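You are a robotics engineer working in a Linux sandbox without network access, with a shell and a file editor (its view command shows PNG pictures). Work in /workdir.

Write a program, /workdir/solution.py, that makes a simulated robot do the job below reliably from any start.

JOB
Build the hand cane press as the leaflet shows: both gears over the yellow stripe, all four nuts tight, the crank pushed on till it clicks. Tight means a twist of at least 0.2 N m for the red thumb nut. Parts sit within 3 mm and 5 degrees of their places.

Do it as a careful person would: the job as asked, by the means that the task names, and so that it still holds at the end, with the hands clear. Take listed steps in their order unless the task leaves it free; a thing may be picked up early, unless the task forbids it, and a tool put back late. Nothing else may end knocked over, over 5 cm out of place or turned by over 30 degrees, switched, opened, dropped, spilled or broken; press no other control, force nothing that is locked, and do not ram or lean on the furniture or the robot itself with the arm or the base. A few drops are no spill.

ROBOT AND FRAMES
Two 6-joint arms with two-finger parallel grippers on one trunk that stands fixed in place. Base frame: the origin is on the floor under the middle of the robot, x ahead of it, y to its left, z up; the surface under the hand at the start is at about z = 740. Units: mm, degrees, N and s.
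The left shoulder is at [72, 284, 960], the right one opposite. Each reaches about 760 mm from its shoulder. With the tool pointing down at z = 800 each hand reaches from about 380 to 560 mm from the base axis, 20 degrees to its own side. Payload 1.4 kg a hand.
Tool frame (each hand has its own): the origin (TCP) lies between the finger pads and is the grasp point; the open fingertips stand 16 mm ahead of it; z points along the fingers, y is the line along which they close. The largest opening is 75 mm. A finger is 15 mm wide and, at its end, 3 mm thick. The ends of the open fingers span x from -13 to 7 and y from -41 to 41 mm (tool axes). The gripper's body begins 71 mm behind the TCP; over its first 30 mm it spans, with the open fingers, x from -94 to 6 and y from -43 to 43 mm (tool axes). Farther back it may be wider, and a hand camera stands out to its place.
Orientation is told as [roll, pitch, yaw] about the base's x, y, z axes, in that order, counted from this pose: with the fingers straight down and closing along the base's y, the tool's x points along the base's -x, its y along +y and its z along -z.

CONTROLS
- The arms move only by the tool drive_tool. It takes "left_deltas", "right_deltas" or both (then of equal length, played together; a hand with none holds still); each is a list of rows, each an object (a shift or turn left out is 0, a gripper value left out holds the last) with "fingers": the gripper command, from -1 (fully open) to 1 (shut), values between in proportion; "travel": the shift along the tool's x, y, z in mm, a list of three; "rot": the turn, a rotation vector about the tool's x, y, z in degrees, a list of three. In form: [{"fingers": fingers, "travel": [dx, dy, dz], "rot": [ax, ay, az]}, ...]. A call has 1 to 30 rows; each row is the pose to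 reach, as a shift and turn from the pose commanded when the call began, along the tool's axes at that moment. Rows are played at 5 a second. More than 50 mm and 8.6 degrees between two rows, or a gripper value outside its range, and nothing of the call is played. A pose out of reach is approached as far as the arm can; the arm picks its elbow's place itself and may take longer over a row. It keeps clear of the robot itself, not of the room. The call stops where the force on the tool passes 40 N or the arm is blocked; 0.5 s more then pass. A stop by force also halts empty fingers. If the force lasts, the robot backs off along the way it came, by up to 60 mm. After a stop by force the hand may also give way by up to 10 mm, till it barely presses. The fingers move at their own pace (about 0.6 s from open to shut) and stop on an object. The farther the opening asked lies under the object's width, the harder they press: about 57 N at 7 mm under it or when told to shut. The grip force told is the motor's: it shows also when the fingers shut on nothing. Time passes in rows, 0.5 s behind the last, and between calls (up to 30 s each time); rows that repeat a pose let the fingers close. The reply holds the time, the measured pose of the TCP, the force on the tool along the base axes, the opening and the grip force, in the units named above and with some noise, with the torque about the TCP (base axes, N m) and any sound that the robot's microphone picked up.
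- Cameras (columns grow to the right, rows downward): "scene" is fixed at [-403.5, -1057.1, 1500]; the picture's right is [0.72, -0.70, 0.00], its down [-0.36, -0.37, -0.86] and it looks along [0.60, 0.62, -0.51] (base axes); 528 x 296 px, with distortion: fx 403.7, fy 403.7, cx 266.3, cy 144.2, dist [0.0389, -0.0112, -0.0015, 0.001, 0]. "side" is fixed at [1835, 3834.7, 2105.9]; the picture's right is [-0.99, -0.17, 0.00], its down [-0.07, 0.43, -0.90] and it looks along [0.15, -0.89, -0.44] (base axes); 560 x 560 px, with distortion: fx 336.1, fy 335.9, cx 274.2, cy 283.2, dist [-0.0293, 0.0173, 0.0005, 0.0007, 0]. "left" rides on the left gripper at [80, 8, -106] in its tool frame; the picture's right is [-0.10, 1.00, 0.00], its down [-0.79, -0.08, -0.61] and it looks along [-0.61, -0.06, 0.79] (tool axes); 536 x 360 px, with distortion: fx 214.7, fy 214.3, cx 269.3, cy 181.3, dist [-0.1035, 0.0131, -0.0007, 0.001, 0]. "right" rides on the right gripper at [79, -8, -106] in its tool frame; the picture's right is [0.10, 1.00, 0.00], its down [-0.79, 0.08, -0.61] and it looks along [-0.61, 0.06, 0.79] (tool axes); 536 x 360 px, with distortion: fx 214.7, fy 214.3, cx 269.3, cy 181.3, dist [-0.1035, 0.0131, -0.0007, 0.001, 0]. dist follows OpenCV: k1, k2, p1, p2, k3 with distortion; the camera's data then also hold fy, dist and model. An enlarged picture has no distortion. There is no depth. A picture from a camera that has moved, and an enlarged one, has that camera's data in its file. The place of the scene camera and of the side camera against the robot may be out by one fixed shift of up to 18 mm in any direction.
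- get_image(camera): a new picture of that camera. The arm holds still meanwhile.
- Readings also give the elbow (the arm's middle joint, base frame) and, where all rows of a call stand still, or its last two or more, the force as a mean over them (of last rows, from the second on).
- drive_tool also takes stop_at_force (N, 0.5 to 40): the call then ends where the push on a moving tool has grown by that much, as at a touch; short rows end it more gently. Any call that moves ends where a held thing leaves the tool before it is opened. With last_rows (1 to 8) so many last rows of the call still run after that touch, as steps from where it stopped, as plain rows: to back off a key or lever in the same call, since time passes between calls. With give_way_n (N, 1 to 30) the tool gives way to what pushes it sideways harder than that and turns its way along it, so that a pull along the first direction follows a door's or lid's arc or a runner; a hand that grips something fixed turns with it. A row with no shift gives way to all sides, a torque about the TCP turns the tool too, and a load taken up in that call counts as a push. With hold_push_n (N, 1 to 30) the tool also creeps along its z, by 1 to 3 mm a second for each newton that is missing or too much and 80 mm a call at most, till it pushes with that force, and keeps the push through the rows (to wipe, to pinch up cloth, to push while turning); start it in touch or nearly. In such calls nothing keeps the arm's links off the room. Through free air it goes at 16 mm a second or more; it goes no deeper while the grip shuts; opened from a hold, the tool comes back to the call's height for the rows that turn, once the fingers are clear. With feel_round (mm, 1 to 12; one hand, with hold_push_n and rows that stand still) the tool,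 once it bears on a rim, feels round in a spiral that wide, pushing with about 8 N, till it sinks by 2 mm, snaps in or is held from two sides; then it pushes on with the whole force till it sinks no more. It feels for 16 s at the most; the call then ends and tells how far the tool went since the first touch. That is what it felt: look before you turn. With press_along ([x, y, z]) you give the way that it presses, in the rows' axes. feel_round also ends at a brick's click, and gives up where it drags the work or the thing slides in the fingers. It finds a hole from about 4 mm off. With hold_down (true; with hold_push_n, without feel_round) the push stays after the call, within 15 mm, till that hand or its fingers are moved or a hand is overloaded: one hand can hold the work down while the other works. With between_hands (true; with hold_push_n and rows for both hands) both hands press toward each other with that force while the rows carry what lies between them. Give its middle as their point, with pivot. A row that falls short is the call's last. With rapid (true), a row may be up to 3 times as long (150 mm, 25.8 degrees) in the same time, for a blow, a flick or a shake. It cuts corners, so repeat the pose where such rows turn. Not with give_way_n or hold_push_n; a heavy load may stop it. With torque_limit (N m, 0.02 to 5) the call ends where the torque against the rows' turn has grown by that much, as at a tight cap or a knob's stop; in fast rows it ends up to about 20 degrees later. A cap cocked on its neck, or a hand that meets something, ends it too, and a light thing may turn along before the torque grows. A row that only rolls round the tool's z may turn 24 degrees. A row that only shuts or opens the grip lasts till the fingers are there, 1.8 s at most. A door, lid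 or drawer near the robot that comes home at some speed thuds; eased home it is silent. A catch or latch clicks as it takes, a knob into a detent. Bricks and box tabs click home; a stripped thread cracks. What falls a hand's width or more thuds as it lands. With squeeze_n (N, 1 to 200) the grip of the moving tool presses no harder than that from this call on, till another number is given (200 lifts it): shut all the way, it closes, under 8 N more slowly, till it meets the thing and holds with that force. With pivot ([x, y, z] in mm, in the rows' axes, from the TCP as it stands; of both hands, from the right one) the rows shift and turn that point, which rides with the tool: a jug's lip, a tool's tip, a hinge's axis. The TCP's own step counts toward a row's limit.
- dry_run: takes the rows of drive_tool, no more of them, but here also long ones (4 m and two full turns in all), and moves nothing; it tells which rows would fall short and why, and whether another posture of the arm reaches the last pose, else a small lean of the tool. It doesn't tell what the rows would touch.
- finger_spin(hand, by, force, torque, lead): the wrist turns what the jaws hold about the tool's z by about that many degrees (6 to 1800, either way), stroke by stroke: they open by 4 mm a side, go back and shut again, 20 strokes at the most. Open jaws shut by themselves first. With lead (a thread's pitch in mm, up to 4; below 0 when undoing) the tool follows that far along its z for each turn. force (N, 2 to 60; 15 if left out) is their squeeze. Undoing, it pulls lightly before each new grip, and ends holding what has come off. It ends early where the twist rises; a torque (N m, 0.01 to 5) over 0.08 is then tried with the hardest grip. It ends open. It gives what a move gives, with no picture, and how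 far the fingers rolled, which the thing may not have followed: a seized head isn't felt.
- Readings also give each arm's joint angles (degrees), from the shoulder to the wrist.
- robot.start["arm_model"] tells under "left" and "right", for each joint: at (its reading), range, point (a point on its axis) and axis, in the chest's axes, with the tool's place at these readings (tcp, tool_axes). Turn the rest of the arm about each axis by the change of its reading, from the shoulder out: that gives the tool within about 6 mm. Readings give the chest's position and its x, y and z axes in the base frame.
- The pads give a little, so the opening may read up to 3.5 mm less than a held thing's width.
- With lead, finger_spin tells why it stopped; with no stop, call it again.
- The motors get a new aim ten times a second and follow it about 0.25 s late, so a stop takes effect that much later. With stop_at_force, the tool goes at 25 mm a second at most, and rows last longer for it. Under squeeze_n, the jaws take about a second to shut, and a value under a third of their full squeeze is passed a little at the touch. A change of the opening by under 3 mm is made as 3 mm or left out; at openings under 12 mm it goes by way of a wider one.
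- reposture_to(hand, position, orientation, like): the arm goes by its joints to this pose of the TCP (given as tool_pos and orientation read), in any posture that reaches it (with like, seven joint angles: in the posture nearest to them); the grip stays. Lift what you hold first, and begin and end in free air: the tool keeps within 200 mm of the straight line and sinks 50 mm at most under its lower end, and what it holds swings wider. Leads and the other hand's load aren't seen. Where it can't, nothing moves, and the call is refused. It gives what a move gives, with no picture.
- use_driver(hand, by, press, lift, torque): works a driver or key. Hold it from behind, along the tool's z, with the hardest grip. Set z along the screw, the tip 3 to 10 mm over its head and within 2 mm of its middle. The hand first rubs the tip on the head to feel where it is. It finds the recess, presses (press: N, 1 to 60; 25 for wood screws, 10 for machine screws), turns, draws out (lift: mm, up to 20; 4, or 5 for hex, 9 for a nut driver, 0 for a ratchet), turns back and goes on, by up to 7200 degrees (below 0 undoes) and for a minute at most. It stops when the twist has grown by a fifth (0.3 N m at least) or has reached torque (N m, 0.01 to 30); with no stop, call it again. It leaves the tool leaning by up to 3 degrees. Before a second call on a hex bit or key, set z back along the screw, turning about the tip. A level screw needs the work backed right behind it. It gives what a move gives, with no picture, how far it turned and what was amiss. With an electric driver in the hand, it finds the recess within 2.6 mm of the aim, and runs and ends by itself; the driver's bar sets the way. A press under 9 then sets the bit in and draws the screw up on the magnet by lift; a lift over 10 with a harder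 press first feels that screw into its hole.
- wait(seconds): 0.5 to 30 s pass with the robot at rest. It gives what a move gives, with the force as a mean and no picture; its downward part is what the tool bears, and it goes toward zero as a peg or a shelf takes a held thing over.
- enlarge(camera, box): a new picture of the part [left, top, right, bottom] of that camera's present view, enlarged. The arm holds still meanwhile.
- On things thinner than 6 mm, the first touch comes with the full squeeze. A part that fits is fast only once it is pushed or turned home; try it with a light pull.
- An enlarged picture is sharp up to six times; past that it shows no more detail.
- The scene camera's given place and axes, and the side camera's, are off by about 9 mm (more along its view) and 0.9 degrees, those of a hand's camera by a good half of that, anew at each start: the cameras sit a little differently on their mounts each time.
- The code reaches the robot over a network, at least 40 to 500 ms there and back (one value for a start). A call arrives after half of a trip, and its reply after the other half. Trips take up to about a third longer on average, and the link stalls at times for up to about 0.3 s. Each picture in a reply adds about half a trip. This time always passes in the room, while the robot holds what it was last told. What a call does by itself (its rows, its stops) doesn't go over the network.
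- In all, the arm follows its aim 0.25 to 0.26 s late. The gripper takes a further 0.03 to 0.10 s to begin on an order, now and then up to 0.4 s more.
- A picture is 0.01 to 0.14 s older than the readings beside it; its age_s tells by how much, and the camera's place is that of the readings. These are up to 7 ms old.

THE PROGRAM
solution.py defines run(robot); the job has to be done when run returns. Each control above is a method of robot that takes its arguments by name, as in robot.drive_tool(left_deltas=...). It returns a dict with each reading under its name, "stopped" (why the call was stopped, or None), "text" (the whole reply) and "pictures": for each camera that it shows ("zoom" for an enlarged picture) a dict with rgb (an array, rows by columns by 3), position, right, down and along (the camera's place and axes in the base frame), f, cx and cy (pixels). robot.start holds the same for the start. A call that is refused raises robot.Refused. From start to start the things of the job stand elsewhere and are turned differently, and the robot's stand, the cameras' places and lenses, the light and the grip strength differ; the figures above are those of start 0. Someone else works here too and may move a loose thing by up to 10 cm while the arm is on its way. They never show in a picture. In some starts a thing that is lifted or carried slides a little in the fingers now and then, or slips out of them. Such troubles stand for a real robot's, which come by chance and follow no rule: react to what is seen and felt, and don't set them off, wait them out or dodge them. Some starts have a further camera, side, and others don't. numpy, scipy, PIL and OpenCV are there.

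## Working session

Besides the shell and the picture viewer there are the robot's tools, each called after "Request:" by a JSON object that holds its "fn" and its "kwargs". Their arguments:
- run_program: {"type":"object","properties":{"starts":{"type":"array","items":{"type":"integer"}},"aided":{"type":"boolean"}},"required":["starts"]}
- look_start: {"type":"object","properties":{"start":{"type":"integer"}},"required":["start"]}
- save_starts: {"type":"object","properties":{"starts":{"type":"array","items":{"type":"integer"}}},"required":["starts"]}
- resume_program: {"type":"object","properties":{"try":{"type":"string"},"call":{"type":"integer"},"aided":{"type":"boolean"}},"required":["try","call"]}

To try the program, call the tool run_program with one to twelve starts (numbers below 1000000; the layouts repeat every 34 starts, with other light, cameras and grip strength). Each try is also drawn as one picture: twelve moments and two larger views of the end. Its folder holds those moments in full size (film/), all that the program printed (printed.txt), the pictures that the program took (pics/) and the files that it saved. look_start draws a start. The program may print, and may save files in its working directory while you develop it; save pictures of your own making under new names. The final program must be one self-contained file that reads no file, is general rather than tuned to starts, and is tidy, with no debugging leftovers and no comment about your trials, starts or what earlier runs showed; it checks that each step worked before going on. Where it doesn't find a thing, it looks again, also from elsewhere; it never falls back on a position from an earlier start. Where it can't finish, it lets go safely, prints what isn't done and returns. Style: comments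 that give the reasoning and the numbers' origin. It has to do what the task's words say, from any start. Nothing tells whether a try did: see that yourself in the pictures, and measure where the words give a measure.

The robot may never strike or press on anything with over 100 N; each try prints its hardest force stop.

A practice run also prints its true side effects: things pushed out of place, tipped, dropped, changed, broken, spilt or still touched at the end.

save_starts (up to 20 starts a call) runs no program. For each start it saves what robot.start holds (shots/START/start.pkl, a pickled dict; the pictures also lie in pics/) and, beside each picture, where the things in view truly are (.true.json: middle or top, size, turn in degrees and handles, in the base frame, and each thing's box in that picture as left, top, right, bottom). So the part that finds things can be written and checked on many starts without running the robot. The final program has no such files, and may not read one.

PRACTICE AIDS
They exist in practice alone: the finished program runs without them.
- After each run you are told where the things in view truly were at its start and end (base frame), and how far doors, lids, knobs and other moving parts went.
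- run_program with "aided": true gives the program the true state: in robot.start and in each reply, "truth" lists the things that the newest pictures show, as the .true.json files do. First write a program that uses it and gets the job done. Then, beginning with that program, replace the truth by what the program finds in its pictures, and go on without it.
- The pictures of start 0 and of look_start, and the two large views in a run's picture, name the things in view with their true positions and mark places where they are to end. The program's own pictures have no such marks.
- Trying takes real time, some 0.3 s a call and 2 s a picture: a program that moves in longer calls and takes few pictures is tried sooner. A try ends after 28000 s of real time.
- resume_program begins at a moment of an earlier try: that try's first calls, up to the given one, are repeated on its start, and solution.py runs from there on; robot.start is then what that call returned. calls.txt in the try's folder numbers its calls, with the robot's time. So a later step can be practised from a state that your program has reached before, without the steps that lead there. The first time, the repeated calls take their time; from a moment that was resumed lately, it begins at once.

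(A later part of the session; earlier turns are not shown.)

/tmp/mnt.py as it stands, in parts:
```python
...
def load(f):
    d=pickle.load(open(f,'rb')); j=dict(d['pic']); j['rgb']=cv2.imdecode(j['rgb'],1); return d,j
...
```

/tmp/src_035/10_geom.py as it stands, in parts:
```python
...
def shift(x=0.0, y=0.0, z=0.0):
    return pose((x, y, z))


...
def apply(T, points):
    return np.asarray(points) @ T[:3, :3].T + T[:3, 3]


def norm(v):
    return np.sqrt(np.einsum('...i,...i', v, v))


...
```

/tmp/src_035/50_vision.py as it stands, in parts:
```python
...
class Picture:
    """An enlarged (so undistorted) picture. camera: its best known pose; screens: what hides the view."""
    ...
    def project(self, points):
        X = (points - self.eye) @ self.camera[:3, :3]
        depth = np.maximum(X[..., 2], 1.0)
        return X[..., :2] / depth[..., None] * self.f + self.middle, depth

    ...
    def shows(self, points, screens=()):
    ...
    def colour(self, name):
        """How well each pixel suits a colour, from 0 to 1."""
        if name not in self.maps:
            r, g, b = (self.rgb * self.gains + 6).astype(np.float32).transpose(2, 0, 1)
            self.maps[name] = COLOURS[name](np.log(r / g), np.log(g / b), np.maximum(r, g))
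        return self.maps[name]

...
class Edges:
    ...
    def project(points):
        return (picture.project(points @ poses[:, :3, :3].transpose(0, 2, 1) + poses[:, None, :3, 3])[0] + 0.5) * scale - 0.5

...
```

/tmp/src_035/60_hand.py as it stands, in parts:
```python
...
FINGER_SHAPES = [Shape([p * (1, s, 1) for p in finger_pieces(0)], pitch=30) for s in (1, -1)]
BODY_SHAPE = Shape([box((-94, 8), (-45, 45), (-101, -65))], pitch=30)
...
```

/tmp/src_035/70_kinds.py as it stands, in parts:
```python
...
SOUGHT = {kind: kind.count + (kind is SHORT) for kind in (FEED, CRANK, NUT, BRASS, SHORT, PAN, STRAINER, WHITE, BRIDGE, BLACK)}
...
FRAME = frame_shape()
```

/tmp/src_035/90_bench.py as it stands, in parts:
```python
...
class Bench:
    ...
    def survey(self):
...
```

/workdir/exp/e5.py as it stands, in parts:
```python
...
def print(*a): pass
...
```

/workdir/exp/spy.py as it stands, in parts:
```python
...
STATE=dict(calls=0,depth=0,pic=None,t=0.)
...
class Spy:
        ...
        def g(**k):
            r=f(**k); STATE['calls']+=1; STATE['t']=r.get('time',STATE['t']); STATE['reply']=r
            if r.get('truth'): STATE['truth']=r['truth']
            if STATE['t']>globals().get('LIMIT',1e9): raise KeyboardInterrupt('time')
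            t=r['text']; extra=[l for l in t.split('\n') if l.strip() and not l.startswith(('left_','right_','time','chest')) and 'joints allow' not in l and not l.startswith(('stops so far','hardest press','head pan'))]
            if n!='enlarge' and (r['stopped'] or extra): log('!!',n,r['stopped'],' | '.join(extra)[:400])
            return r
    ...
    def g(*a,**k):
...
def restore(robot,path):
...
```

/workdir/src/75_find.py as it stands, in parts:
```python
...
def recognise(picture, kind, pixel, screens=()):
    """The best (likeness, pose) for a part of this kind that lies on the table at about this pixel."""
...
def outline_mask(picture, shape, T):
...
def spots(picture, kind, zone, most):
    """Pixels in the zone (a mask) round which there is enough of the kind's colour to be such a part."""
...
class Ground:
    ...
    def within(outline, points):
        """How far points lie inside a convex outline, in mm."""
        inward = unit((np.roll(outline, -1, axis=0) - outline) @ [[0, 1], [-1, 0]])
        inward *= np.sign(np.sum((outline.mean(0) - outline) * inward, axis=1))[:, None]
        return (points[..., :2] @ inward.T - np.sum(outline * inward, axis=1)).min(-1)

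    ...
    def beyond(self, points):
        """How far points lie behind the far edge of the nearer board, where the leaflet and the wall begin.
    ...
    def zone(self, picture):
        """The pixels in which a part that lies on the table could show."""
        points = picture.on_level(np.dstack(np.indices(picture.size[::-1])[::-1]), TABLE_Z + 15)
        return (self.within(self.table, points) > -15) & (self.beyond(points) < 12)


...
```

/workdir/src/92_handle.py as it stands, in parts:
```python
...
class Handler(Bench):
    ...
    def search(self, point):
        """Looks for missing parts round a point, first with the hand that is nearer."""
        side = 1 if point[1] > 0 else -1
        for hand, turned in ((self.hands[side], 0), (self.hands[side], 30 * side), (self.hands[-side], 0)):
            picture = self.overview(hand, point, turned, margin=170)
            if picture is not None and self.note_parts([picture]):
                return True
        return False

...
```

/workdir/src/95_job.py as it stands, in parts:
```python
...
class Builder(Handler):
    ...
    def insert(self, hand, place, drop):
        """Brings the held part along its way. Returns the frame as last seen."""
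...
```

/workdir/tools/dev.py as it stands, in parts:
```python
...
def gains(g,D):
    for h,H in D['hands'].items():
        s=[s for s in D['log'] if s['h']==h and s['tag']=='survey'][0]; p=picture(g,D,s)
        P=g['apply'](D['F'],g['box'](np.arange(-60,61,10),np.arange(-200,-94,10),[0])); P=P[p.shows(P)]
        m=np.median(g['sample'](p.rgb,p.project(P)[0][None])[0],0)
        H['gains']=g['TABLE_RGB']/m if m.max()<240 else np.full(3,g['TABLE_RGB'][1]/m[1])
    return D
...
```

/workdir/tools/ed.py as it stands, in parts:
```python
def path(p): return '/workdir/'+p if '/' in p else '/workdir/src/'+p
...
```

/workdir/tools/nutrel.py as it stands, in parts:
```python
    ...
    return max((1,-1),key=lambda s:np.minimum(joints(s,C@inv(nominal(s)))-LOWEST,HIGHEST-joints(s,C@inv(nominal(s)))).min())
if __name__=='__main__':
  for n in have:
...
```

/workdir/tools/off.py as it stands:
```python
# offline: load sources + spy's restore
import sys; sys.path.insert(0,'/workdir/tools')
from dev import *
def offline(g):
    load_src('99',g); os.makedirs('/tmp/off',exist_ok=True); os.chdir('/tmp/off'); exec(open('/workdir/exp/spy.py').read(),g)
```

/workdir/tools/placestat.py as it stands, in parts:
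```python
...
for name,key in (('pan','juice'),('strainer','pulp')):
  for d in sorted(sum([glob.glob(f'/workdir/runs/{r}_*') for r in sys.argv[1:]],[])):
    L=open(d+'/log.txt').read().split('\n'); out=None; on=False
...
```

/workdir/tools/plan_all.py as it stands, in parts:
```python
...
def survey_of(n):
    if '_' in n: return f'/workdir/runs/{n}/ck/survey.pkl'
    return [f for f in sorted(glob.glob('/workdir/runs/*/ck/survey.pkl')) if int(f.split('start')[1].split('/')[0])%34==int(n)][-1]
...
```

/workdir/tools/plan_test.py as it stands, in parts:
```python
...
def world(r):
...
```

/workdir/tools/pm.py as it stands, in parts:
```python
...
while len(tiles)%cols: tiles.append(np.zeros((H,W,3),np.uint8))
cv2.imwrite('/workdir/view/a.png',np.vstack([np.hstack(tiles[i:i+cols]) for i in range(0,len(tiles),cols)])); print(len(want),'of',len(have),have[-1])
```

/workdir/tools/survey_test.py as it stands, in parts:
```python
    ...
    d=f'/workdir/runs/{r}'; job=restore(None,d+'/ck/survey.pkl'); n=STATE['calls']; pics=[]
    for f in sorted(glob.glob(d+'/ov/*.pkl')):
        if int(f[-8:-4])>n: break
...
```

Request:
{"fn": "run_program", "kwargs": {"starts": [136,137,138,139,140,141,142,143,144,145,146,147]}}

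```text
start 136: the program ran to its end; ended at 96 s after 52 calls; force stops 0; side effects: none; picture: runs/037_start136/film.png
truly, at the start (base frame, mm): short-shafted roller middle [718.0, -128.0, 780.0], turned -168.0 degrees; hand press frame middle [532.0, -334.0, 831.0], turned -135.0 degrees; long-shafted roller middle [786.0, -189.0, 780.0], turned -170.0 degrees; juice pan middle [683.0, -36.0, 761.0], turned -124.0 degrees; pulp strainer middle [608.0, -147.0, 758.0], turned -124.0 degrees; feed plate middle [647.0, 59.0, 760.0], turned 49.0 degrees; brass bearing block middle [319.0, -374.0, 762.0], turned 40.0 degrees; white spacer block middle [383.0, -400.0, 775.0], turned 70.0 degrees; black top block middle [293.0, -307.0, 761.0], turned 178.0 degrees; clamp bridge middle [448.0, -491.0, 755.0], turned -135.0 degrees; brass bearing block middle [225.0, -596.0, 757.0], turned -109.0 degrees; white spacer block middle [337.0, -485.0, 775.0], turned -135.0 degrees; black top block middle [231.0, -379.0, 761.0], turned -135.0 degrees; clamp bridge middle [395.0, -544.0, 755.0], turned -135.0 degrees; red thumb nut middle [369.0, -333.0, 752.0], turned 134.0 degrees; red thumb nut middle [209.0, -433.0, 756.0], turned -171.0 degrees
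truly, at the end (base frame, mm): short-shafted roller middle [718.0, -128.0, 780.0], turned -168.0 degrees; hand press frame middle [532.0, -334.0, 831.0], turned -135.0 degrees; long-shafted roller middle [786.0, -189.0, 780.0], turned -170.0 degrees; juice pan middle [683.0, -36.0, 761.0], turned -124.0 degrees; pulp strainer middle [608.0, -147.0, 758.0], turned -124.0 degrees; feed plate middle [647.0, 59.0, 760.0], turned 49.0 degrees; brass bearing block middle [319.0, -374.0, 762.0], turned 40.0 degrees; white spacer block middle [383.0, -400.0, 775.0], turned 70.0 degrees; black top block middle [293.0, -307.0, 761.0], turned 178.0 degrees; clamp bridge middle [448.0, -491.0, 755.0], turned -135.0 degrees; brass bearing block middle [225.0, -596.0, 757.0], turned -109.0 degrees; white spacer block middle [337.0, -485.0, 775.0], turned -135.0 degrees; black top block middle [231.0, -379.0, 761.0], turned -135.0 degrees; clamp bridge middle [395.0, -544.0, 755.0], turned -135.0 degrees; red thumb nut middle [369.0, -333.0, 752.0], turned 134.0 degrees; red thumb nut middle [209.0, -433.0, 756.0], turned -171.0 degrees
18

start 137: the program ran to its end; ended at 70 s after 52 calls; force stops 0; side effects: none; picture: runs/037_start137/film.png
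truly, at the start (base frame, mm): short-shafted roller middle [599.0, 307.0, 780.0], turned -110.0 degrees; hand press frame middle [613.0, 40.0, 831.0], turned -90.0 degrees; long-shafted roller middle [690.0, 313.0, 780.0], turned -113.0 degrees; juice pan middle [420.0, 380.0, 761.0], turned 0.0 degrees; pulp strainer middle [536.0, 214.0, 758.0], turned -78.0 degrees; feed plate middle [447.0, 267.0, 760.0], turned -78.0 degrees; brass bearing block middle [467.0, -116.0, 762.0], turned 163.0 degrees; white spacer block middle [530.0, -131.0, 775.0], turned -8.0 degrees; black top block middle [431.0, -130.0, 761.0], turned -90.0 degrees; clamp bridge middle [664.0, -130.0, 755.0], turned -90.0 degrees; brass bearing block middle [525.0, -271.0, 762.0], turned 9.0 degrees; white spacer block middle [570.0, -401.0, 753.0], turned 157.0 degrees; black top block middle [415.0, -189.0, 761.0], turned 50.0 degrees; clamp bridge middle [613.0, -211.0, 755.0], turned -4.0 degrees; red thumb nut middle [407.0, -278.0, 756.0], turned -156.0 degrees; red thumb nut middle [489.0, -267.0, 756.0], turned -90.0 degrees
truly, at the end (base frame, mm): short-shafted roller middle [599.0, 307.0, 780.0], turned -110.0 degrees; hand press frame middle [613.0, 40.0, 831.0], turned -90.0 degrees; long-shafted roller middle [690.0, 313.0, 780.0], turned -113.0 degrees; juice pan middle [420.0, 380.0, 761.0], turned 0.0 degrees; pulp strainer middle [536.0, 214.0, 758.0], turned -78.0 degrees; feed plate middle [447.0, 267.0, 760.0], turned -78.0 degrees; brass bearing block middle [467.0, -116.0, 762.0], turned 163.0 degrees; white spacer block middle [530.0, -131.0, 775.0], turned -8.0 degrees; black top block middle [431.0, -130.0, 761.0], turned -90.0 degrees; clamp bridge middle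 [664.0, -130.0, 755.0], turned -90.0 degrees; brass bearing block middle [525.0, -271.0, 762.0], turned 9.0 degrees; white spacer block middle [570.0, -401.0, 753.0], turned 157.0 degrees; black top block middle [415.0, -189.0, 761.0], turned 50.0 degrees; clamp bridge middle [613.0, -211.0, 755.0], turned -4.0 degrees; red thumb nut middle [407.0, -278.0, 756.0], turned -156.0 degrees; red thumb nut middle [489.0, -267.0, 756.0], turned -90.0 degrees
18

start 138: the program ran to its end; ended at 81 s after 52 calls; force stops 0; side effects: none; picture: runs/037_start138/film.png
truly, at the start (base frame, mm): short-shafted roller middle [599.0, 357.0, 780.0], turned -115.0 degrees; hand press frame middle [613.0, 90.0, 831.0], turned -90.0 degrees; long-shafted roller middle [690.0, 363.0, 780.0], turned -117.0 degrees; juice pan middle [428.0, 442.0, 761.0], turned 150.0 degrees; pulp strainer middle [536.0, 264.0, 758.0], turned -78.0 degrees; feed plate middle [447.0, 317.0, 760.0], turned -78.0 degrees; brass bearing block middle [509.0, -67.0, 762.0], turned -2.0 degrees; white spacer block middle [581.0, -80.0, 775.0], turned -90.0 degrees; black top block middle [412.0, -72.0, 761.0], turned 46.0 degrees; clamp bridge middle [664.0, -80.0, 755.0], turned -90.0 degrees; brass bearing block middle [506.0, -155.0, 762.0], turned -90.0 degrees; white spacer block middle [555.0, -246.0, 775.0], turned 122.0 degrees; black top block middle [431.0, -155.0, 761.0], turned -90.0 degrees; clamp bridge middle [664.0, -155.0, 755.0], turned -90.0 degrees; red thumb nut middle [431.0, -217.0, 756.0], turned -90.0 degrees; red thumb nut middle [438.0, -298.0, 751.0], turned 145.0 degrees
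truly, at the end (base frame, mm): short-shafted roller middle [599.0, 357.0, 780.0], turned -115.0 degrees; hand press frame middle [613.0, 90.0, 831.0], turned -90.0 degrees; long-shafted roller middle [690.0, 363.0, 780.0], turned -117.0 degrees; juice pan middle [428.0, 442.0, 761.0], turned 150.0 degrees; pulp strainer middle [536.0, 264.0, 758.0], turned -78.0 degrees; feed plate middle [447.0, 317.0, 760.0], turned -78.0 degrees; brass bearing block middle [509.0, -67.0, 762.0], turned -2.0 degrees; white spacer block middle [581.0, -80.0, 775.0], turned -90.0 degrees; black top block middle [412.0, -72.0, 761.0], turned 46.0 degrees; clamp bridge middle [664.0, -80.0, 755.0], turned -90.0 degrees; brass bearing block middle [506.0, -155.0, 762.0], turned -90.0 degrees; white spacer block middle [555.0, -246.0, 775.0], turned 122.0 degrees; black top block middle [431.0, -155.0, 761.0], turned -90.0 degrees; clamp bridge middle [664.0, -155.0, 755.0], turned -90.0 degrees; red thumb nut middle [431.0, -217.0, 756.0], turned -90.0 degrees; red thumb nut middle [438.0, -298.0, 751.0], turned 145.0 degrees
18

start 139: the program ran to its end; ended at 73 s after 52 calls; force stops 0; side effects: none; picture: runs/037_start139/film.png
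truly, at the start (base frame, mm): short-shafted roller middle [599.0, 407.0, 780.0], turned -124.0 degrees; hand press frame middle [598.0, 139.0, 831.0], turned -89.0 degrees; long-shafted roller middle [690.0, 413.0, 780.0], turned -127.0 degrees; juice pan middle [508.0, 445.0, 761.0], turned -78.0 degrees; pulp strainer middle [536.0, 314.0, 758.0], turned -78.0 degrees; feed plate middle [398.0, 396.0, 757.0], turned -71.0 degrees; brass bearing block middle [475.0, -5.0, 762.0], turned -157.0 degrees; white spacer block middle [663.0, -237.0, 775.0], turned -83.0 degrees; black top block middle [426.0, -45.0, 761.0], turned 167.0 degrees; clamp bridge middle [664.0, -30.0, 755.0], turned -90.0 degrees; brass bearing block middle [528.0, -122.0, 762.0], turned -144.0 degrees; white spacer block middle [518.0, -177.0, 775.0], turned 87.0 degrees; black top block middle [439.0, -199.0, 761.0], turned 84.0 degrees; clamp bridge middle [632.0, -116.0, 755.0], turned 103.0 degrees; red thumb nut middle [524.0, -19.0, 756.0], turned 58.0 degrees; red thumb nut middle [465.0, -248.0, 752.0], turned 2.0 degrees
truly, at the end (base frame, mm): short-shafted roller middle [599.0, 407.0, 780.0], turned -124.0 degrees; hand press frame middle [598.0, 139.0, 831.0], turned -89.0 degrees; long-shafted roller middle [690.0, 413.0, 780.0], turned -127.0 degrees; juice pan middle [508.0, 445.0, 761.0], turned -78.0 degrees; pulp strainer middle [536.0, 314.0, 758.0], turned -78.0 degrees; feed plate middle [398.0, 396.0, 757.0], turned -71.0 degrees; brass bearing block middle [475.0, -5.0, 762.0], turned -157.0 degrees; white spacer block middle [663.0, -237.0, 775.0], turned -83.0 degrees; black top block middle [426.0, -45.0, 761.0], turned 167.0 degrees; clamp bridge middle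 [664.0, -30.0, 755.0], turned -90.0 degrees; brass bearing block middle [528.0, -122.0, 762.0], turned -144.0 degrees; white spacer block middle [518.0, -177.0, 775.0], turned 87.0 degrees; black top block middle [439.0, -199.0, 761.0], turned 84.0 degrees; clamp bridge middle [632.0, -116.0, 755.0], turned 103.0 degrees; red thumb nut middle [524.0, -19.0, 756.0], turned 58.0 degrees; red thumb nut middle [465.0, -248.0, 752.0], turned 2.0 degrees
18

start 140: the program ran to its end; ended at 79 s after 52 calls; force stops 0; side effects: none; picture: runs/037_start140/film.png
truly, at the start (base frame, mm): short-shafted roller middle [599.0, 307.0, 780.0], turned -118.0 degrees; hand press frame middle [613.0, 40.0, 831.0], turned -90.0 degrees; long-shafted roller middle [690.0, 313.0, 780.0], turned -121.0 degrees; juice pan middle [508.0, 345.0, 761.0], turned -78.0 degrees; pulp strainer middle [536.0, 214.0, 758.0], turned -78.0 degrees; feed plate middle [447.0, 267.0, 760.0], turned -78.0 degrees; brass bearing block middle [468.0, -75.0, 758.0], turned -108.0 degrees; white spacer block middle [476.0, -138.0, 775.0], turned -124.0 degrees; black top block middle [431.0, -130.0, 761.0], turned -90.0 degrees; clamp bridge middle [664.0, -130.0, 755.0], turned -90.0 degrees; brass bearing block middle [506.0, -205.0, 762.0], turned -90.0 degrees; white spacer block middle [548.0, -235.0, 775.0], turned 66.0 degrees; black top block middle [478.0, -258.0, 761.0], turned -170.0 degrees; clamp bridge middle [623.0, -202.0, 755.0], turned -154.0 degrees; red thumb nut middle [409.0, -257.0, 756.0], turned -35.0 degrees; red thumb nut middle [397.0, -312.0, 756.0], turned -112.0 degrees
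truly, at the end (base frame, mm): short-shafted roller middle [599.0, 307.0, 780.0], turned -118.0 degrees; hand press frame middle [613.0, 40.0, 831.0], turned -90.0 degrees; long-shafted roller middle [690.0, 313.0, 780.0], turned -121.0 degrees; juice pan middle [508.0, 345.0, 761.0], turned -78.0 degrees; pulp strainer middle [536.0, 214.0, 758.0], turned -78.0 degrees; feed plate middle [447.0, 267.0, 760.0], turned -78.0 degrees; brass bearing block middle [468.0, -75.0, 758.0], turned -108.0 degrees; white spacer block middle [476.0, -138.0, 775.0], turned -124.0 degrees; black top block middle [431.0, -130.0, 761.0], turned -90.0 degrees; clamp bridge middle [664.0, -130.0, 755.0], turned -90.0 degrees; brass bearing block middle [506.0, -205.0, 762.0], turned -90.0 degrees; white spacer block middle [548.0, -235.0, 775.0], turned 66.0 degrees; black top block middle [478.0, -258.0, 761.0], turned -170.0 degrees; clamp bridge middle [623.0, -202.0, 755.0], turned -154.0 degrees; red thumb nut middle [409.0, -257.0, 756.0], turned -35.0 degrees; red thumb nut middle [452.0, -318.0, 756.0], turned -116.0 degrees
18

start 141: the program ran to its end; ended at 125 s after 82 calls; force stops 0; side effects: none; picture: runs/037_start141/film.png
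truly, at the start (base frame, mm): short-shafted roller middle [599.0, 307.0, 780.0], turned -122.0 degrees; hand press frame middle [606.0, 38.0, 831.0], turned -91.0 degrees; long-shafted roller middle [690.0, 313.0, 780.0], turned -125.0 degrees; juice pan middle [508.0, 345.0, 761.0], turned -78.0 degrees; pulp strainer middle [536.0, 214.0, 758.0], turned -78.0 degrees; feed plate middle [393.0, 283.0, 757.0], turned 88.0 degrees; brass bearing block middle [399.0, -268.0, 762.0], turned -94.0 degrees; white spacer block middle [549.0, -102.0, 775.0], turned -118.0 degrees; black top block middle [470.0, -78.0, 758.0], turned 150.0 degrees; clamp bridge middle [664.0, -130.0, 755.0], turned -90.0 degrees; brass bearing block middle [534.0, -231.0, 762.0], turned 68.0 degrees; white spacer block middle [510.0, -156.0, 775.0], turned 64.0 degrees; black top block middle [473.0, -241.0, 761.0], turned 21.0 degrees; clamp bridge middle [643.0, -247.0, 755.0], turned 85.0 degrees; red thumb nut middle [405.0, -161.0, 756.0], turned 85.0 degrees; red thumb nut middle [706.0, -355.0, 752.0], turned 12.0 degrees
truly, at the end (base frame, mm): short-shafted roller middle [599.0, 307.0, 780.0], turned -122.0 degrees; hand press frame middle [606.0, 38.0, 831.0], turned -91.0 degrees; long-shafted roller middle [690.0, 313.0, 780.0], turned -125.0 degrees; juice pan middle [508.0, 345.0, 761.0], turned -78.0 degrees; pulp strainer middle [536.0, 214.0, 758.0], turned -78.0 degrees; feed plate middle [393.0, 283.0, 757.0], turned 88.0 degrees; brass bearing block middle [399.0, -268.0, 762.0], turned -94.0 degrees; white spacer block middle [549.0, -102.0, 775.0], turned -118.0 degrees; black top block middle [470.0, -78.0, 758.0], turned 150.0 degrees; clamp bridge middle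 [664.0, -130.0, 755.0], turned -90.0 degrees; brass bearing block middle [534.0, -231.0, 762.0], turned 68.0 degrees; white spacer block middle [510.0, -156.0, 775.0], turned 64.0 degrees; black top block middle [473.0, -241.0, 761.0], turned 21.0 degrees; clamp bridge middle [643.0, -247.0, 755.0], turned 85.0 degrees; red thumb nut middle [405.0, -161.0, 756.0], turned 85.0 degrees; red thumb nut middle [706.0, -355.0, 752.0], turned 12.0 degrees
17

start 142: the program ran to its end; ended at 71 s after 52 calls; force stops 0; side effects: none; picture: runs/037_start142/film.png
truly, at the start (base frame, mm): short-shafted roller middle [599.0, 357.0, 780.0], turned -69.0 degrees; hand press frame middle [612.0, 88.0, 831.0], turned -90.0 degrees; long-shafted roller middle [690.0, 363.0, 780.0], turned -158.0 degrees; juice pan middle [428.0, 419.0, 761.0], turned 17.0 degrees; pulp strainer middle [536.0, 264.0, 758.0], turned -78.0 degrees; feed plate middle [447.0, 316.0, 760.0], turned -78.0 degrees; brass bearing block middle [474.0, -91.0, 762.0], turned -67.0 degrees; white spacer block middle [532.0, -75.0, 775.0], turned -18.0 degrees; black top block middle [414.0, -89.0, 761.0], turned 29.0 degrees; clamp bridge middle [664.0, -80.0, 755.0], turned -90.0 degrees; brass bearing block middle [534.0, -226.0, 762.0], turned 54.0 degrees; white spacer block middle [510.0, -147.0, 775.0], turned 149.0 degrees; black top block middle [431.0, -155.0, 761.0], turned -90.0 degrees; clamp bridge middle [664.0, -155.0, 755.0], turned -90.0 degrees; red thumb nut middle [413.0, -254.0, 756.0], turned 167.0 degrees; red thumb nut middle [435.0, -206.0, 756.0], turned -139.0 degrees
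truly, at the end (base frame, mm): short-shafted roller middle [599.0, 357.0, 780.0], turned -69.0 degrees; hand press frame middle [612.0, 88.0, 831.0], turned -90.0 degrees; long-shafted roller middle [690.0, 363.0, 780.0], turned -158.0 degrees; juice pan middle [428.0, 419.0, 761.0], turned 17.0 degrees; pulp strainer middle [536.0, 264.0, 758.0], turned -78.0 degrees; feed plate middle [447.0, 316.0, 760.0], turned -78.0 degrees; brass bearing block middle [474.0, -91.0, 762.0], turned -67.0 degrees; white spacer block middle [532.0, -75.0, 775.0], turned -18.0 degrees; black top block middle [414.0, -89.0, 761.0], turned 29.0 degrees; clamp bridge middle [664.0, -80.0, 755.0], turned -90.0 degrees; brass bearing block middle [534.0, -226.0, 762.0], turned 54.0 degrees; white spacer block middle [510.0, -147.0, 775.0], turned 149.0 degrees; black top block middle [431.0, -155.0, 761.0], turned -90.0 degrees; clamp bridge middle [664.0, -155.0, 755.0], turned -90.0 degrees; red thumb nut middle [413.0, -254.0, 756.0], turned 167.0 degrees; red thumb nut middle [435.0, -206.0, 756.0], turned -139.0 degrees
18

start 143: the program ran to its end; ended at 88 s after 52 calls; force stops 0; side effects: none; picture: runs/037_start143/film.png
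truly, at the start (base frame, mm): short-shafted roller middle [553.0, 318.0, 780.0], turned -49.0 degrees; hand press frame middle [551.0, 29.0, 831.0], turned -89.0 degrees; long-shafted roller middle [643.0, 305.0, 780.0], turned -40.0 degrees; juice pan middle [431.0, 426.0, 761.0], turned 139.0 degrees; pulp strainer middle [472.0, 241.0, 758.0], turned -90.0 degrees; feed plate middle [335.0, 289.0, 752.0], turned 92.0 degrees; brass bearing block middle [456.0, -130.0, 762.0], turned -90.0 degrees; white spacer block middle [531.0, -130.0, 775.0], turned -90.0 degrees; black top block middle [366.0, -107.0, 761.0], turned 10.0 degrees; clamp bridge middle [614.0, -130.0, 755.0], turned -90.0 degrees; brass bearing block middle [456.0, -205.0, 762.0], turned -90.0 degrees; white spacer block middle [502.0, -180.0, 775.0], turned -30.0 degrees; black top block middle [379.0, -200.0, 761.0], turned 108.0 degrees; clamp bridge middle [614.0, -205.0, 755.0], turned -90.0 degrees; red thumb nut middle [381.0, -267.0, 756.0], turned -90.0 degrees; red thumb nut middle [411.0, -257.0, 756.0], turned -57.0 degrees
truly, at the end (base frame, mm): short-shafted roller middle [553.0, 318.0, 780.0], turned -49.0 degrees; hand press frame middle [551.0, 29.0, 831.0], turned -89.0 degrees; long-shafted roller middle [643.0, 305.0, 780.0], turned -40.0 degrees; juice pan middle [431.0, 426.0, 761.0], turned 139.0 degrees; pulp strainer middle [472.0, 241.0, 758.0], turned -90.0 degrees; feed plate middle [335.0, 289.0, 752.0], turned 92.0 degrees; brass bearing block middle [456.0, -130.0, 762.0], turned -90.0 degrees; white spacer block middle [531.0, -130.0, 775.0], turned -90.0 degrees; black top block middle [366.0, -107.0, 761.0], turned 10.0 degrees; clamp bridge middle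 [614.0, -130.0, 755.0], turned -90.0 degrees; brass bearing block middle [456.0, -205.0, 762.0], turned -90.0 degrees; white spacer block middle [502.0, -180.0, 775.0], turned -30.0 degrees; black top block middle [379.0, -200.0, 761.0], turned 108.0 degrees; clamp bridge middle [614.0, -205.0, 755.0], turned -90.0 degrees; red thumb nut middle [381.0, -267.0, 756.0], turned -90.0 degrees; red thumb nut middle [411.0, -257.0, 756.0], turned -57.0 degrees
18

start 144: the program ran to its end; ended at 132 s after 82 calls; force stops 0; side effects: none; picture: runs/037_start144/film.png
truly, at the start (base frame, mm): short-shafted roller middle [599.0, 307.0, 780.0], turned -120.0 degrees; hand press frame middle [613.0, 40.0, 831.0], turned -90.0 degrees; long-shafted roller middle [690.0, 313.0, 780.0], turned -122.0 degrees; juice pan middle [478.0, 376.0, 761.0], turned 86.0 degrees; pulp strainer middle [536.0, 214.0, 758.0], turned -78.0 degrees; feed plate middle [405.0, 278.0, 757.0], turned -77.0 degrees; brass bearing block middle [467.0, -121.0, 762.0], turned 25.0 degrees; white spacer block middle [581.0, -130.0, 775.0], turned -90.0 degrees; black top block middle [406.0, -140.0, 761.0], turned 43.0 degrees; clamp bridge middle [625.0, -127.0, 755.0], turned 22.0 degrees; brass bearing block middle [512.0, -225.0, 762.0], turned -168.0 degrees; white spacer block middle [512.0, -281.0, 775.0], turned 1.0 degrees; black top block middle [454.0, -185.0, 761.0], turned -153.0 degrees; clamp bridge middle [664.0, -205.0, 755.0], turned -90.0 degrees; red thumb nut middle [463.0, -338.0, 756.0], turned -179.0 degrees; red thumb nut middle [408.0, -247.0, 756.0], turned -44.0 degrees
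truly, at the end (base frame, mm): short-shafted roller middle [599.0, 307.0, 780.0], turned -120.0 degrees; hand press frame middle [613.0, 40.0, 831.0], turned -90.0 degrees; long-shafted roller middle [690.0, 313.0, 780.0], turned -122.0 degrees; juice pan middle [478.0, 376.0, 761.0], turned 86.0 degrees; pulp strainer middle [536.0, 214.0, 758.0], turned -78.0 degrees; feed plate middle [405.0, 278.0, 757.0], turned -77.0 degrees; brass bearing block middle [467.0, -121.0, 762.0], turned 25.0 degrees; white spacer block middle [581.0, -130.0, 775.0], turned -90.0 degrees; black top block middle [406.0, -140.0, 761.0], turned 43.0 degrees; clamp bridge middle [625.0, -127.0, 755.0], turned 22.0 degrees; brass bearing block middle [512.0, -225.0, 762.0], turned -168.0 degrees; white spacer block middle [512.0, -281.0, 775.0], turned 1.0 degrees; black top block middle [454.0, -185.0, 761.0], turned -153.0 degrees; clamp bridge middle [664.0, -205.0, 755.0], turned -90.0 degrees; red thumb nut middle [463.0, -338.0, 756.0], turned -179.0 degrees; red thumb nut middle [408.0, -247.0, 756.0], turned -44.0 degrees
17

start 145: the program ran to its end; ended at 84 s after 52 calls; force stops 0; side effects: none; picture: runs/037_start145/film.png
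truly, at the start (base frame, mm): short-shafted roller middle [599.0, 307.0, 780.0], turned -121.0 degrees; hand press frame middle [613.0, 40.0, 831.0], turned -90.0 degrees; long-shafted roller middle [690.0, 313.0, 780.0], turned -124.0 degrees; juice pan middle [508.0, 345.0, 761.0], turned -78.0 degrees; pulp strainer middle [536.0, 214.0, 758.0], turned -78.0 degrees; feed plate middle [392.0, 324.0, 758.0], turned -103.0 degrees; brass bearing block middle [476.0, -146.0, 762.0], turned -105.0 degrees; white spacer block middle [473.0, -88.0, 771.0], turned -178.0 degrees; black top block middle [431.0, -130.0, 761.0], turned -90.0 degrees; clamp bridge middle [664.0, -130.0, 755.0], turned -90.0 degrees; brass bearing block middle [506.0, -205.0, 762.0], turned -90.0 degrees; white spacer block middle [485.0, -391.0, 753.0], turned 58.0 degrees; black top block middle [463.0, -256.0, 761.0], turned 153.0 degrees; clamp bridge middle [664.0, -205.0, 755.0], turned -90.0 degrees; red thumb nut middle [416.0, -194.0, 756.0], turned 94.0 degrees; red thumb nut middle [446.0, -81.0, 751.0], turned 67.0 degrees
truly, at the end (base frame, mm): short-shafted roller middle [599.0, 307.0, 780.0], turned -121.0 degrees; hand press frame middle [613.0, 40.0, 831.0], turned -90.0 degrees; long-shafted roller middle [690.0, 313.0, 780.0], turned -124.0 degrees; juice pan middle [508.0, 345.0, 761.0], turned -78.0 degrees; pulp strainer middle [536.0, 214.0, 758.0], turned -78.0 degrees; feed plate middle [392.0, 324.0, 758.0], turned -103.0 degrees; brass bearing block middle [476.0, -146.0, 762.0], turned -105.0 degrees; white spacer block middle [473.0, -88.0, 771.0], turned -178.0 degrees; black top block middle [431.0, -130.0, 761.0], turned -90.0 degrees; clamp bridge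 middle [664.0, -130.0, 755.0], turned -90.0 degrees; brass bearing block middle [506.0, -205.0, 762.0], turned -90.0 degrees; white spacer block middle [485.0, -391.0, 753.0], turned 58.0 degrees; black top block middle [463.0, -256.0, 761.0], turned 153.0 degrees; clamp bridge middle [664.0, -205.0, 755.0], turned -90.0 degrees; red thumb nut middle [416.0, -194.0, 756.0], turned 94.0 degrees; red thumb nut middle [446.0, -81.0, 751.0], turned 67.0 degrees
18

start 146: the program ran to its end; ended at 76 s after 52 calls; force stops 0; side effects: none; picture: runs/037_start146/film.png
truly, at the start (base frame, mm): short-shafted roller middle [540.0, 390.0, 780.0], turned -117.0 degrees; hand press frame middle [540.0, 84.0, 831.0], turned -87.0 degrees; long-shafted roller middle [631.0, 396.0, 780.0], turned -120.0 degrees; juice pan middle [450.0, 430.0, 761.0], turned -79.0 degrees; pulp strainer middle [476.0, 298.0, 758.0], turned -79.0 degrees; feed plate middle [357.0, 368.0, 760.0], turned 111.0 degrees; brass bearing block middle [419.0, -103.0, 762.0], turned -6.0 degrees; white spacer block middle [392.0, -293.0, 771.0], turned 168.0 degrees; black top block middle [381.0, -80.0, 761.0], turned -90.0 degrees; clamp bridge middle [547.0, -79.0, 755.0], turned 56.0 degrees; brass bearing block middle [501.0, -307.0, 758.0], turned -76.0 degrees; white spacer block middle [531.0, -155.0, 775.0], turned -90.0 degrees; black top block middle [365.0, -173.0, 761.0], turned 104.0 degrees; clamp bridge middle [614.0, -155.0, 755.0], turned -90.0 degrees; red thumb nut middle [381.0, -217.0, 756.0], turned -91.0 degrees; red thumb nut middle [359.0, -277.0, 756.0], turned 51.0 degrees
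truly, at the end (base frame, mm): short-shafted roller middle [540.0, 390.0, 780.0], turned -117.0 degrees; hand press frame middle [540.0, 84.0, 831.0], turned -87.0 degrees; long-shafted roller middle [631.0, 396.0, 780.0], turned -120.0 degrees; juice pan middle [450.0, 430.0, 761.0], turned -79.0 degrees; pulp strainer middle [476.0, 298.0, 758.0], turned -79.0 degrees; feed plate middle [357.0, 368.0, 760.0], turned 111.0 degrees; brass bearing block middle [419.0, -103.0, 762.0], turned -6.0 degrees; white spacer block middle [392.0, -293.0, 771.0], turned 168.0 degrees; black top block middle [381.0, -80.0, 761.0], turned -90.0 degrees; clamp bridge middle [547.0, -79.0, 755.0], turned 56.0 degrees; brass bearing block middle [501.0, -307.0, 758.0], turned -76.0 degrees; white spacer block middle [531.0, -155.0, 775.0], turned -90.0 degrees; black top block middle [365.0, -173.0, 761.0], turned 104.0 degrees; clamp bridge middle [614.0, -155.0, 755.0], turned -90.0 degrees; red thumb nut middle [381.0, -217.0, 756.0], turned -91.0 degrees; red thumb nut middle [359.0, -277.0, 756.0], turned 51.0 degrees
18

start 147: the program ran to its end; ended at 121 s after 82 calls; force stops 0; side effects: none; picture: runs/037_start147/film.png
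truly, at the start (base frame, mm): short-shafted roller middle [499.0, 457.0, 780.0], turned -112.0 degrees; hand press frame middle [497.0, 181.0, 831.0], turned -89.0 degrees; long-shafted roller middle [590.0, 463.0, 780.0], turned -114.0 degrees; juice pan middle [342.0, 529.0, 761.0], turned -177.0 degrees; pulp strainer middle [436.0, 364.0, 758.0], turned -78.0 degrees; feed plate middle [327.0, 424.0, 760.0], turned -170.0 degrees; brass bearing block middle [395.0, 28.0, 762.0], turned 38.0 degrees; white spacer block middle [481.0, 20.0, 775.0], turned -90.0 degrees; black top block middle [320.0, 51.0, 761.0], turned 171.0 degrees; clamp bridge middle [564.0, 20.0, 755.0], turned -90.0 degrees; brass bearing block middle [485.0, -186.0, 762.0], turned -87.0 degrees; white spacer block middle [548.0, -18.0, 775.0], turned -90.0 degrees; black top block middle [342.0, -34.0, 761.0], turned -134.0 degrees; clamp bridge middle [564.0, -55.0, 755.0], turned -90.0 degrees; red thumb nut middle [310.0, -121.0, 756.0], turned 156.0 degrees; red thumb nut middle [389.0, -117.0, 756.0], turned -90.0 degrees
truly, at the end (base frame, mm): short-shafted roller middle [499.0, 457.0, 780.0], turned -112.0 degrees; hand press frame middle [497.0, 181.0, 831.0], turned -89.0 degrees; long-shafted roller middle [590.0, 463.0, 780.0], turned -114.0 degrees; juice pan middle [342.0, 529.0, 761.0], turned -177.0 degrees; pulp strainer middle [436.0, 364.0, 758.0], turned -78.0 degrees; feed plate middle [327.0, 424.0, 760.0], turned -170.0 degrees; brass bearing block middle [395.0, 28.0, 762.0], turned 38.0 degrees; white spacer block middle [481.0, 20.0, 775.0], turned -90.0 degrees; black top block middle [320.0, 51.0, 761.0], turned 171.0 degrees; clamp bridge middle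 [564.0, 20.0, 755.0], turned -90.0 degrees; brass bearing block middle [485.0, -186.0, 762.0], turned -87.0 degrees; white spacer block middle [548.0, -18.0, 775.0], turned -90.0 degrees; black top block middle [342.0, -34.0, 761.0], turned -134.0 degrees; clamp bridge middle [564.0, -55.0, 755.0], turned -90.0 degrees; red thumb nut middle [310.0, -121.0, 756.0], turned 156.0 degrees; red thumb nut middle [389.0, -117.0, 756.0], turned -90.0 degrees
17
```

```bash
cd /workdir; cat /tmp/pa1.txt; for s in 141 144 147; do echo $s; grep found runs/037_start$s/log.txt | sed 's/  */ /g' | cut -c1-70 | sort -k3,3; done
```

```text
0 [ 437. -245.] near(putr[505,-59]) pan(putr[547,-377]) brass(c22) long(putr[648,-133]) nut(stroke160/-30) feed(putr[367,-430]) crank([60]) T806 cpu32
1 [443.  34.] brass(putr[557,-207]) white(putr[527,-147]) bridge(c16) nut(stroke155/-20) nut(stroke140/-40) nut(stroke150/-35) crank([0]) T828 cpu22
2 [445.  89.] brass(putr[505,-196]) nut(stroke155/-25) nut(stroke140/-40) nut(putr[415,-91] stroke160/-25) crank(c15 putr[432,-157] [0]) T796 cpu24
3 [446. 132.] near(putl[467,282]) white(putr[512,-123]) black(putr[422,-48]) bridge(putr[467,-93]) nut(stroke160/-20) nut(stroke140/-30) nut(putr[422,-48] stroke160/-20) crank(c15 [90]) T823 cpu25
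4 [446.  31.] near(putl[405,197]) bridge(c16) nut(stroke155/-15) nut(stroke140/-35) nut(stroke150/-35) crank(putr[415,-177] putr[417,-175] [90]) T826 cpu26
5 [443.  48.] near(putr[455,-102]) white(c14) black(putl[483,228]) nut(stroke155/-30) nut(stroke140/-40) nut(c21 putr[425,-132] stroke150/-25) crank([0]) T776 cpu25
6 [444. 110.] brass(putr[472,-39]) black(putr[459,-70]) bridge(putr[444,-71]) nut(stroke145/-35) nut(c14) crank(c19 putr[464,-69] c14 [90]) T824 cpu25
7 [441.  21.] nut(stroke170/-15) nut(stroke145/-35) nut(stroke150/-30) crank(c15 [90]) T713 cpu19
8 [443.  40.] brass(putr[554,-200]) bridge(c25) nut(stroke155/-25) nut(stroke140/-40) nut(stroke150/-25) crank(c17 putr[428,-155] [90]) T824 cpu26
9 [443.  50.] white(putr[451,230]) nut(stroke155/-25) nut(stroke135/-40) nut(putr[413,-131] stroke160/-20) feed(FAIL no feed plat) crank([60]) T811 cpu35
10 [444.  77.] white(putr[493,-147]) bridge(c16) nut(stroke150/-35) nut(stroke135/-40) nut(stroke155/-30) crank(c18 putr[372,-146] [90]) T772 cpu23
11 [442. 196.] bridge(FAIL no bridge co) nut(stroke160/-15) feed(putl[404,-1]) crank([0]) T729 cpu19
12 [444.   1.] near(putl[338,403]) nut(stroke160/-20) nut(stroke145/-35) nut(stroke150/-35) crank(c14 [90]) T739 cpu23
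13 [444.  43.] bridge(c24) nut(stroke155/-30) nut(stroke140/-40) nut(putr[405,-137] stroke150/-30) crank([0]) T779 cpu22
14 [444.  -4.] white(c14) nut(stroke155/-15) nut(stroke145/-40) nut(stroke160/-15) nut(stroke140/-30) crank(c15 [90]) T751 cpu20
15 [451.  -9.] near(putl[482,171]) bridge(c25) nut(stroke145/-30) nut(stroke150/-40) crank(c25 [60]) T743 cpu23
16 [445. 103.] brass(putl[487,269]) white(c15) bridge(putr[407,-93]) nut(stroke155/-20) nut(stroke140/-35) nut(putr[406,-78] stroke160/-15) crank([120]) T779 cpu25
141
 52 found black block [ 478.6 -235.6 759.1] up [ 0. -0. 1.]
 52 found black block [470.7 -70. 758.5] up [ 0. -0.3 1. ]
 52 found brass block [ 403.7 -264.2 761.2] up [-0. -0. 1.]
 52 found brass block [ 536.9 -226.2 758.6] up [-0. -0. 1.]
 52 found bridge [ 645.6 -238.3 752.7] up [ 0. -0. 1.]
 52 found bridge [ 670.6 -120.5 752.7] up [ 0. -0. 1.]
 52 found crank [ 633.2 -284.6 777.2] up [ 1. 0. -0.]
 52 found feed plate [388.6 287.7 758.8] up [ 0. -0. 1.]
 52 found long roller [682.9 321.6 779.4] up [-0. -0. 1.]
 52 found nut [ 409.4 -155.5 753.2] up [0. 0. 1.]
 52 found nut [ 462.9 -343.1 755.6] up [0.4 0.5 0.7]
 52 found nut [ 544.2 -288.3 754. ] up [0. 0. 1.]
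 52 found pan [502.8 351.5 758.3] up [ 0. -0. 1.]
 52 found short roller [594.4 314.9 778.7] up [-0. -0. 1.]
 52 found strainer [531.9 220.2 757.4] up [0. 0. 1.]
 52 found white block [ 514.1 -149.6 775.1] up [ 0. -0. 1.]
 52 found white block [548.1 -95.6 775.7] up [0. 0. 1.]
144
 52 found black block [ 408.7 -142.7 761.1] up [0. 0. 1.]
 52 found black block [ 457.3 -187.8 759.9] up [ 0. -0. 1.]
 52 found brass block [ 469.6 -123.7 761.7] up [0. 0. 1.]
 52 found brass block [ 515.2 -227.9 761.1] up [ 0. -0. 1.]
 52 found bridge [ 668. -206.3 750.7] up [ 0. -0. 1.]
 52 found crank [ 624.3 -321.5 757.1] up [-0. 1. -0.]
 52 found feed plate [405.8 275.7 759.8] up [0. 0.4 0.9]
 52 found long roller [690.9 311.4 777.7] up [ 0. -0. 1.]
 52 found nut [ 405.1 -320.5 754.7] up [0. 0. 1.]
 52 found nut [ 409.9 -250.1 754.8] up [0. 0. 1.]
 52 found nut [ 464.6 -341.5 756.1] up [0. 0. 1.]
 52 found nut [ 520.9 -341.7 754.4] up [ 0. -0. 1.]
 52 found pan [482.1 375.8 759.5] up [ 0. -0. 1.]
 52 found short roller [602.1 304.2 779.3] up [-0. 0. 1.]
 52 found strainer [539. 210.2 757.4] up [ 0. -0. 1.]
 52 found white block [ 514.7 -284. 773.6] up [-0. -0. 1.]
 52 found white block [ 582.6 -131.7 773. ] up [ 0. -0. 1.]
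147
 52 found black block [313.1 62.1 758.8] up [ 0. -0. 1.]
 52 found black block [338.6 -23.9 761.3] up [0. 0. 1.]
 52 found brass block [ 487.5 -174.4 758.6] up [ 0. -0. 1.]
 52 found brass block [389.3 41.5 761.1] up [0. 0. 1.]
 52 found bridge [563.2 -35.4 749.4] up [ 0. -0. 1.]
 52 found crank [ 530.2 -123.1 777.2] up [ 1. -0. 0.]
 52 found feed plate [302.8 436.7 757.8] up [0. 0. 1.]
 52 found long roller [560.6 481.4 779. ] up [ 0. -0. 1.]
 52 found nut [ 311.4 -115.5 754.1] up [0. 0. 1.]
 52 found nut [ 351.1 -200.6 757.5] up [0.8 0.7 0. ]
 52 found nut [ 391.2 -107.5 753.2] up [-0. 0. 1.]
 52 found nut [430.5 -44.1 754.5] up [-0. 0. 1.]
 52 found pan [315.1 543.9 752.5] up [0. 0. 1.]
 52 found short roller [472.9 472.4 777.7] up [ 0. -0. 1.]
 52 found strainer [414.8 379.8 755.9] up [-0. -0. 1.]
 52 found white block [473.5 34.1 772.9] up [ 0. -0. 1.]
 52 found white block [545.2 2.7 773.6] up [ 0. -0. 1.]
```

```bash
cd /workdir && cat > tools/miss.py <<'E'
# miss.py RUN kindname x y : scores of recognise near a missed part, and crops
import sys; sys.path.insert(0,'/workdir/tools')
from off import *
offline(globals())
def overviews(d,job,n):
    pics=[]
    for f in sorted(glob.glob(d+'/ov/*.pkl')):
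        if int(f[-8:-4])>n: break
        s=pickle.load(open(f,'rb'))
        if s['where']!='overview': continue
        p=dict(s['pic']); p['rgb']=cv2.imdecode(p['rgb'],1); h=s['opening']/2; tool=s['tool']
        P_=Picture(p,s['camera'],[(FINGER_SHAPES[0], tool @ shift(y=h), 1), (FINGER_SHAPES[1], tool @ shift(y=-h), 1),(BODY_SHAPE, tool, 3.0)],job.hands[s['side']].gains); P_.fits={}; P_.n=int(f[-8:-4]); pics.append(P_)
    return pics
if __name__=='__main__':
  rows=[]
  for arg in sys.argv[1:]:
    r,name,x,y=arg.split(','); d=f'/workdir/runs/{r}'; job=restore(None,d+'/ck/survey.pkl'); pics=overviews(d,job,STATE['calls']); g=job.world.ground
    kind=[k for k in SOUGHT if k.name.startswith(name)][0]; X=np.array([float(x),float(y),755]); STATE['quiet']=True
    print(r,'within',g.within(g.table,X),'beyond',g.beyond(X),'gains',[h.gains.round(2).tolist() for h in job.hands.values()]); tiles=[]
    screens=[(FRAME,job.world.press,1.)]+[(p.kind.shape,p.pose,1.) for p in job.world.parts]
    for p in pics:
        if not p.shows(X[None])[0]: continue
        u=p.project(X)[0]; sc,T=recognise(p,kind,u,screens); z=g.zone(p)
        for S,TT,_ in p.screens+screens: z&=~outline_mask(p,S,TT)
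        sp=[v for v in spots(p,kind,z,4) if norm(v-u)<60]
        print('  ',p.n,u.round(),'score',round(sc,2),T is not None and apply(T,kind.shape.middle).round(),'spots',[(v.round().tolist(),round(recognise(p,kind,v,screens)[0],2)) for v in sp])
        a,b=np.clip(u.astype(int)-60,0,np.array(p.size)-120); im=p.rgb[b:b+120,a:a+120,::-1].astype(np.uint8); m=(255*p.colour(kind.colour)[b:b+120,a:a+120]).astype(np.uint8)
        t=cv2.resize(np.vstack([np.dstack([m]*3),im])[::-1,::-1],None,fx=1.5,fy=1.5); cv2.putText(t,str(p.n),(3,14),0,.5,(0,255,255),2); tiles.append(t)
    tiles=(tiles+[np.zeros((360,180,3),np.uint8)]*7)[:7]; rows.append(np.hstack(tiles))
  cv2.imwrite('/workdir/view/a.png',np.vstack(rows))
E
python3 tools/miss.py 037_start141,nut,710,-348 037_start144,bridge,628,-130 037_start147,bridge,555,38; sed -n 1,26p src/50_vision.py
```

```text
037_start141 within 131.0068484902621 beyond -8.68110083757108 gains [[1.04, 1.07, 1.11], [1.13, 1.23, 1.33]]
   46 [ 21. 299.] score 0.48 [ 706. -344.  757.] spots [([22.0, 298.0], np.float64(0.47)), ([18.0, 314.0], np.float64(0.36)), ([6.0, 302.0], np.float64(0.27))]
   48 [220. 354.] score 0.3 [ 693. -344.  755.] spots [([218.0, 350.0], np.float64(0.28))]
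   50 [221. 247.] score 0.46 [ 701. -348.  759.] spots [([218.0, 246.0], np.float64(0.46))]
   52 [  6. 172.] score 0.46 [ 703. -341.  758.] spots [([10.0, 170.0], np.float64(0.45))]
   76 [403. 276.] score 0.43 [ 697. -350.  760.] spots [([398.0, 274.0], np.float64(0.43)), ([406.0, 290.0], np.float64(0.29))]
   78 [244. 256.] score 0.48 [ 707. -346.  755.] spots [([242.0, 254.0], np.float64(0.47))]
   80 [222. 328.] score 0.44 [ 701. -341.  758.] spots [([222.0, 326.0], np.float64(0.44)), ([214.0, 338.0], np.float64(0.33)), ([230.0, 338.0], np.float64(0.38)), ([210.0, 318.0], np.float64(0.41))]
037_start144 within 224.47596855062545 beyond -92.49054077417986 gains [[0.88, 0.93, 0.97], [1.02, 1.09, 1.13]]
   44 [ 35. 220.] score 0.46 [ 627. -129.  752.] spots []
   46 [226. 310.] score 0.56 [ 629. -129.  754.] spots []
   48 [405. 321.] score 0.2 [ 591. -137.  757.] spots []
   50 [488. 190.] score 0.52 [ 626. -128.  751.] spots []
   52 [291. 192.] score 0.52 [ 627. -129.  753.] spots [([262.0, 222.0], np.float64(0.54))]
   67 [ 61. 324.] score 0.0 False spots []
   70 [122. 309.] score 0.24 [ 631. -128.  754.] spots []
   72 [263. 351.] score 0.27 [ 592. -125.  757.] spots []
   74 [497. 303.] score 0.44 [ 610. -137.  757.] spots []
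   78 [506. 117.] score 0.48 [ 625. -131.  752.] spots []
   80 [395. 261.] score 0.59 [ 628. -128.  754.] spots []
   82 [258. 207.] score 0.55 [ 626. -128.  753.] spots []
037_start147 within 174.08160108520508 beyond -54.55935990400803 gains [[1.08, 1.07, 1.08], [1.16, 1.06, 1.0]]
   41 [ 40. 318.] score 0.21 [547.  28. 758.] spots []
   46 [133. 304.] score 0.44 [559.  42. 753.] spots []
   50 [404. 273.] score 0.41 [556.  35. 751.] spots [([442.0, 318.0], np.float64(0.54)), ([422.0, 306.0], np.float64(0.53))]
   52 [263. 226.] score 0.5 [557.  39. 752.] spots [([278.0, 262.0], np.float64(0.35)), ([270.0, 234.0], np.float64(0.5)), ([250.0, 258.0], np.float64(0.29))]
   72 [ 40. 310.] score 0.42 [561.  45. 753.] spots [([34.0, 330.0], np.float64(0.43)), ([14.0, 314.0], np.float64(0.42)), ([14.0, 346.0], np.float64(0.19)), ([50.0, 310.0], np.float64(0.43))]
   78 [475. 206.] score 0.47 [554.  36. 751.] spots []
   80 [321. 324.] score 0.45 [556.  41. 753.] spots []
   82 [227. 239.] score 0.51 [557.  41. 752.] spots [([234.0, 274.0], np.float64(0.39)), ([234.0, 246.0], np.float64(0.51)), ([206.0, 266.0], np.float64(0.38))]
# ----------------------------------------------------------------------------
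# Pictures, and fitting a shape's edges to them
# ----------------------------------------------------------------------------
def ramp(value, zero, one):
    return np.clip((value - zero) / (one - zero), 0, 1)


# Each camera's gains are set so that the table top shows as TABLE_RGB. Colours are then told by
# x = log(red / green), y = log(green / blue) and brightness v; wood has x 0.1 to 0.4, y 0.25 to 0.65.
TABLE_RGB = np.array([160.0, 117, 80])
COLOURS = {
    'green': lambda x, y, v: ramp(x, -0.1, -0.3) * ramp(y, 0.0, 0.15),
    'red': lambda x, y, v: ramp(x - 0.3 * y, 0.5, 0.75),
    'brass': lambda x, y, v: ramp(y, 0.62, 0.8) * ramp(x, 0.1, 0.2) * ramp(x, 1.0, 0.8),
    'yellow': lambda x, y, v: ramp(y, 0.62, 0.8) * ramp(x - 0.1 * y, 0.18, 0.08),
    'grey': lambda x, y, v: ramp(np.abs(y), 0.28, 0.16) * ramp(np.abs(x), 0.25, 0.15),
    'white': lambda x, y, v: COLOURS['grey'](x, y, v) * ramp(v, 80, 130),
    'dark': lambda x, y, v: ramp(v, 90, 65) * ramp(y, 0.75, 0.6) * ramp(np.abs(x - 0.2), 0.5, 0.35),
    'grey or dark': lambda x, y, v: np.maximum(COLOURS['grey'](x, y, v), COLOURS['dark'](x, y, v)),
    'green or red': lambda x, y, v: np.maximum(COLOURS['green'](x, y, v), COLOURS['red'](x, y, v)),
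    'wood': lambda x, y, v: ramp(np.abs(y - 0.46), 0.28, 0.2) * ramp(np.abs(x - 0.27), 0.26, 0.2) * ramp(v, 55, 75),
    'board': lambda x, y, v: COLOURS['wood'](x, y, v) * ramp(y - 1.8 * x, -0.04, 0.04),
}


def camera_pose(data):
```

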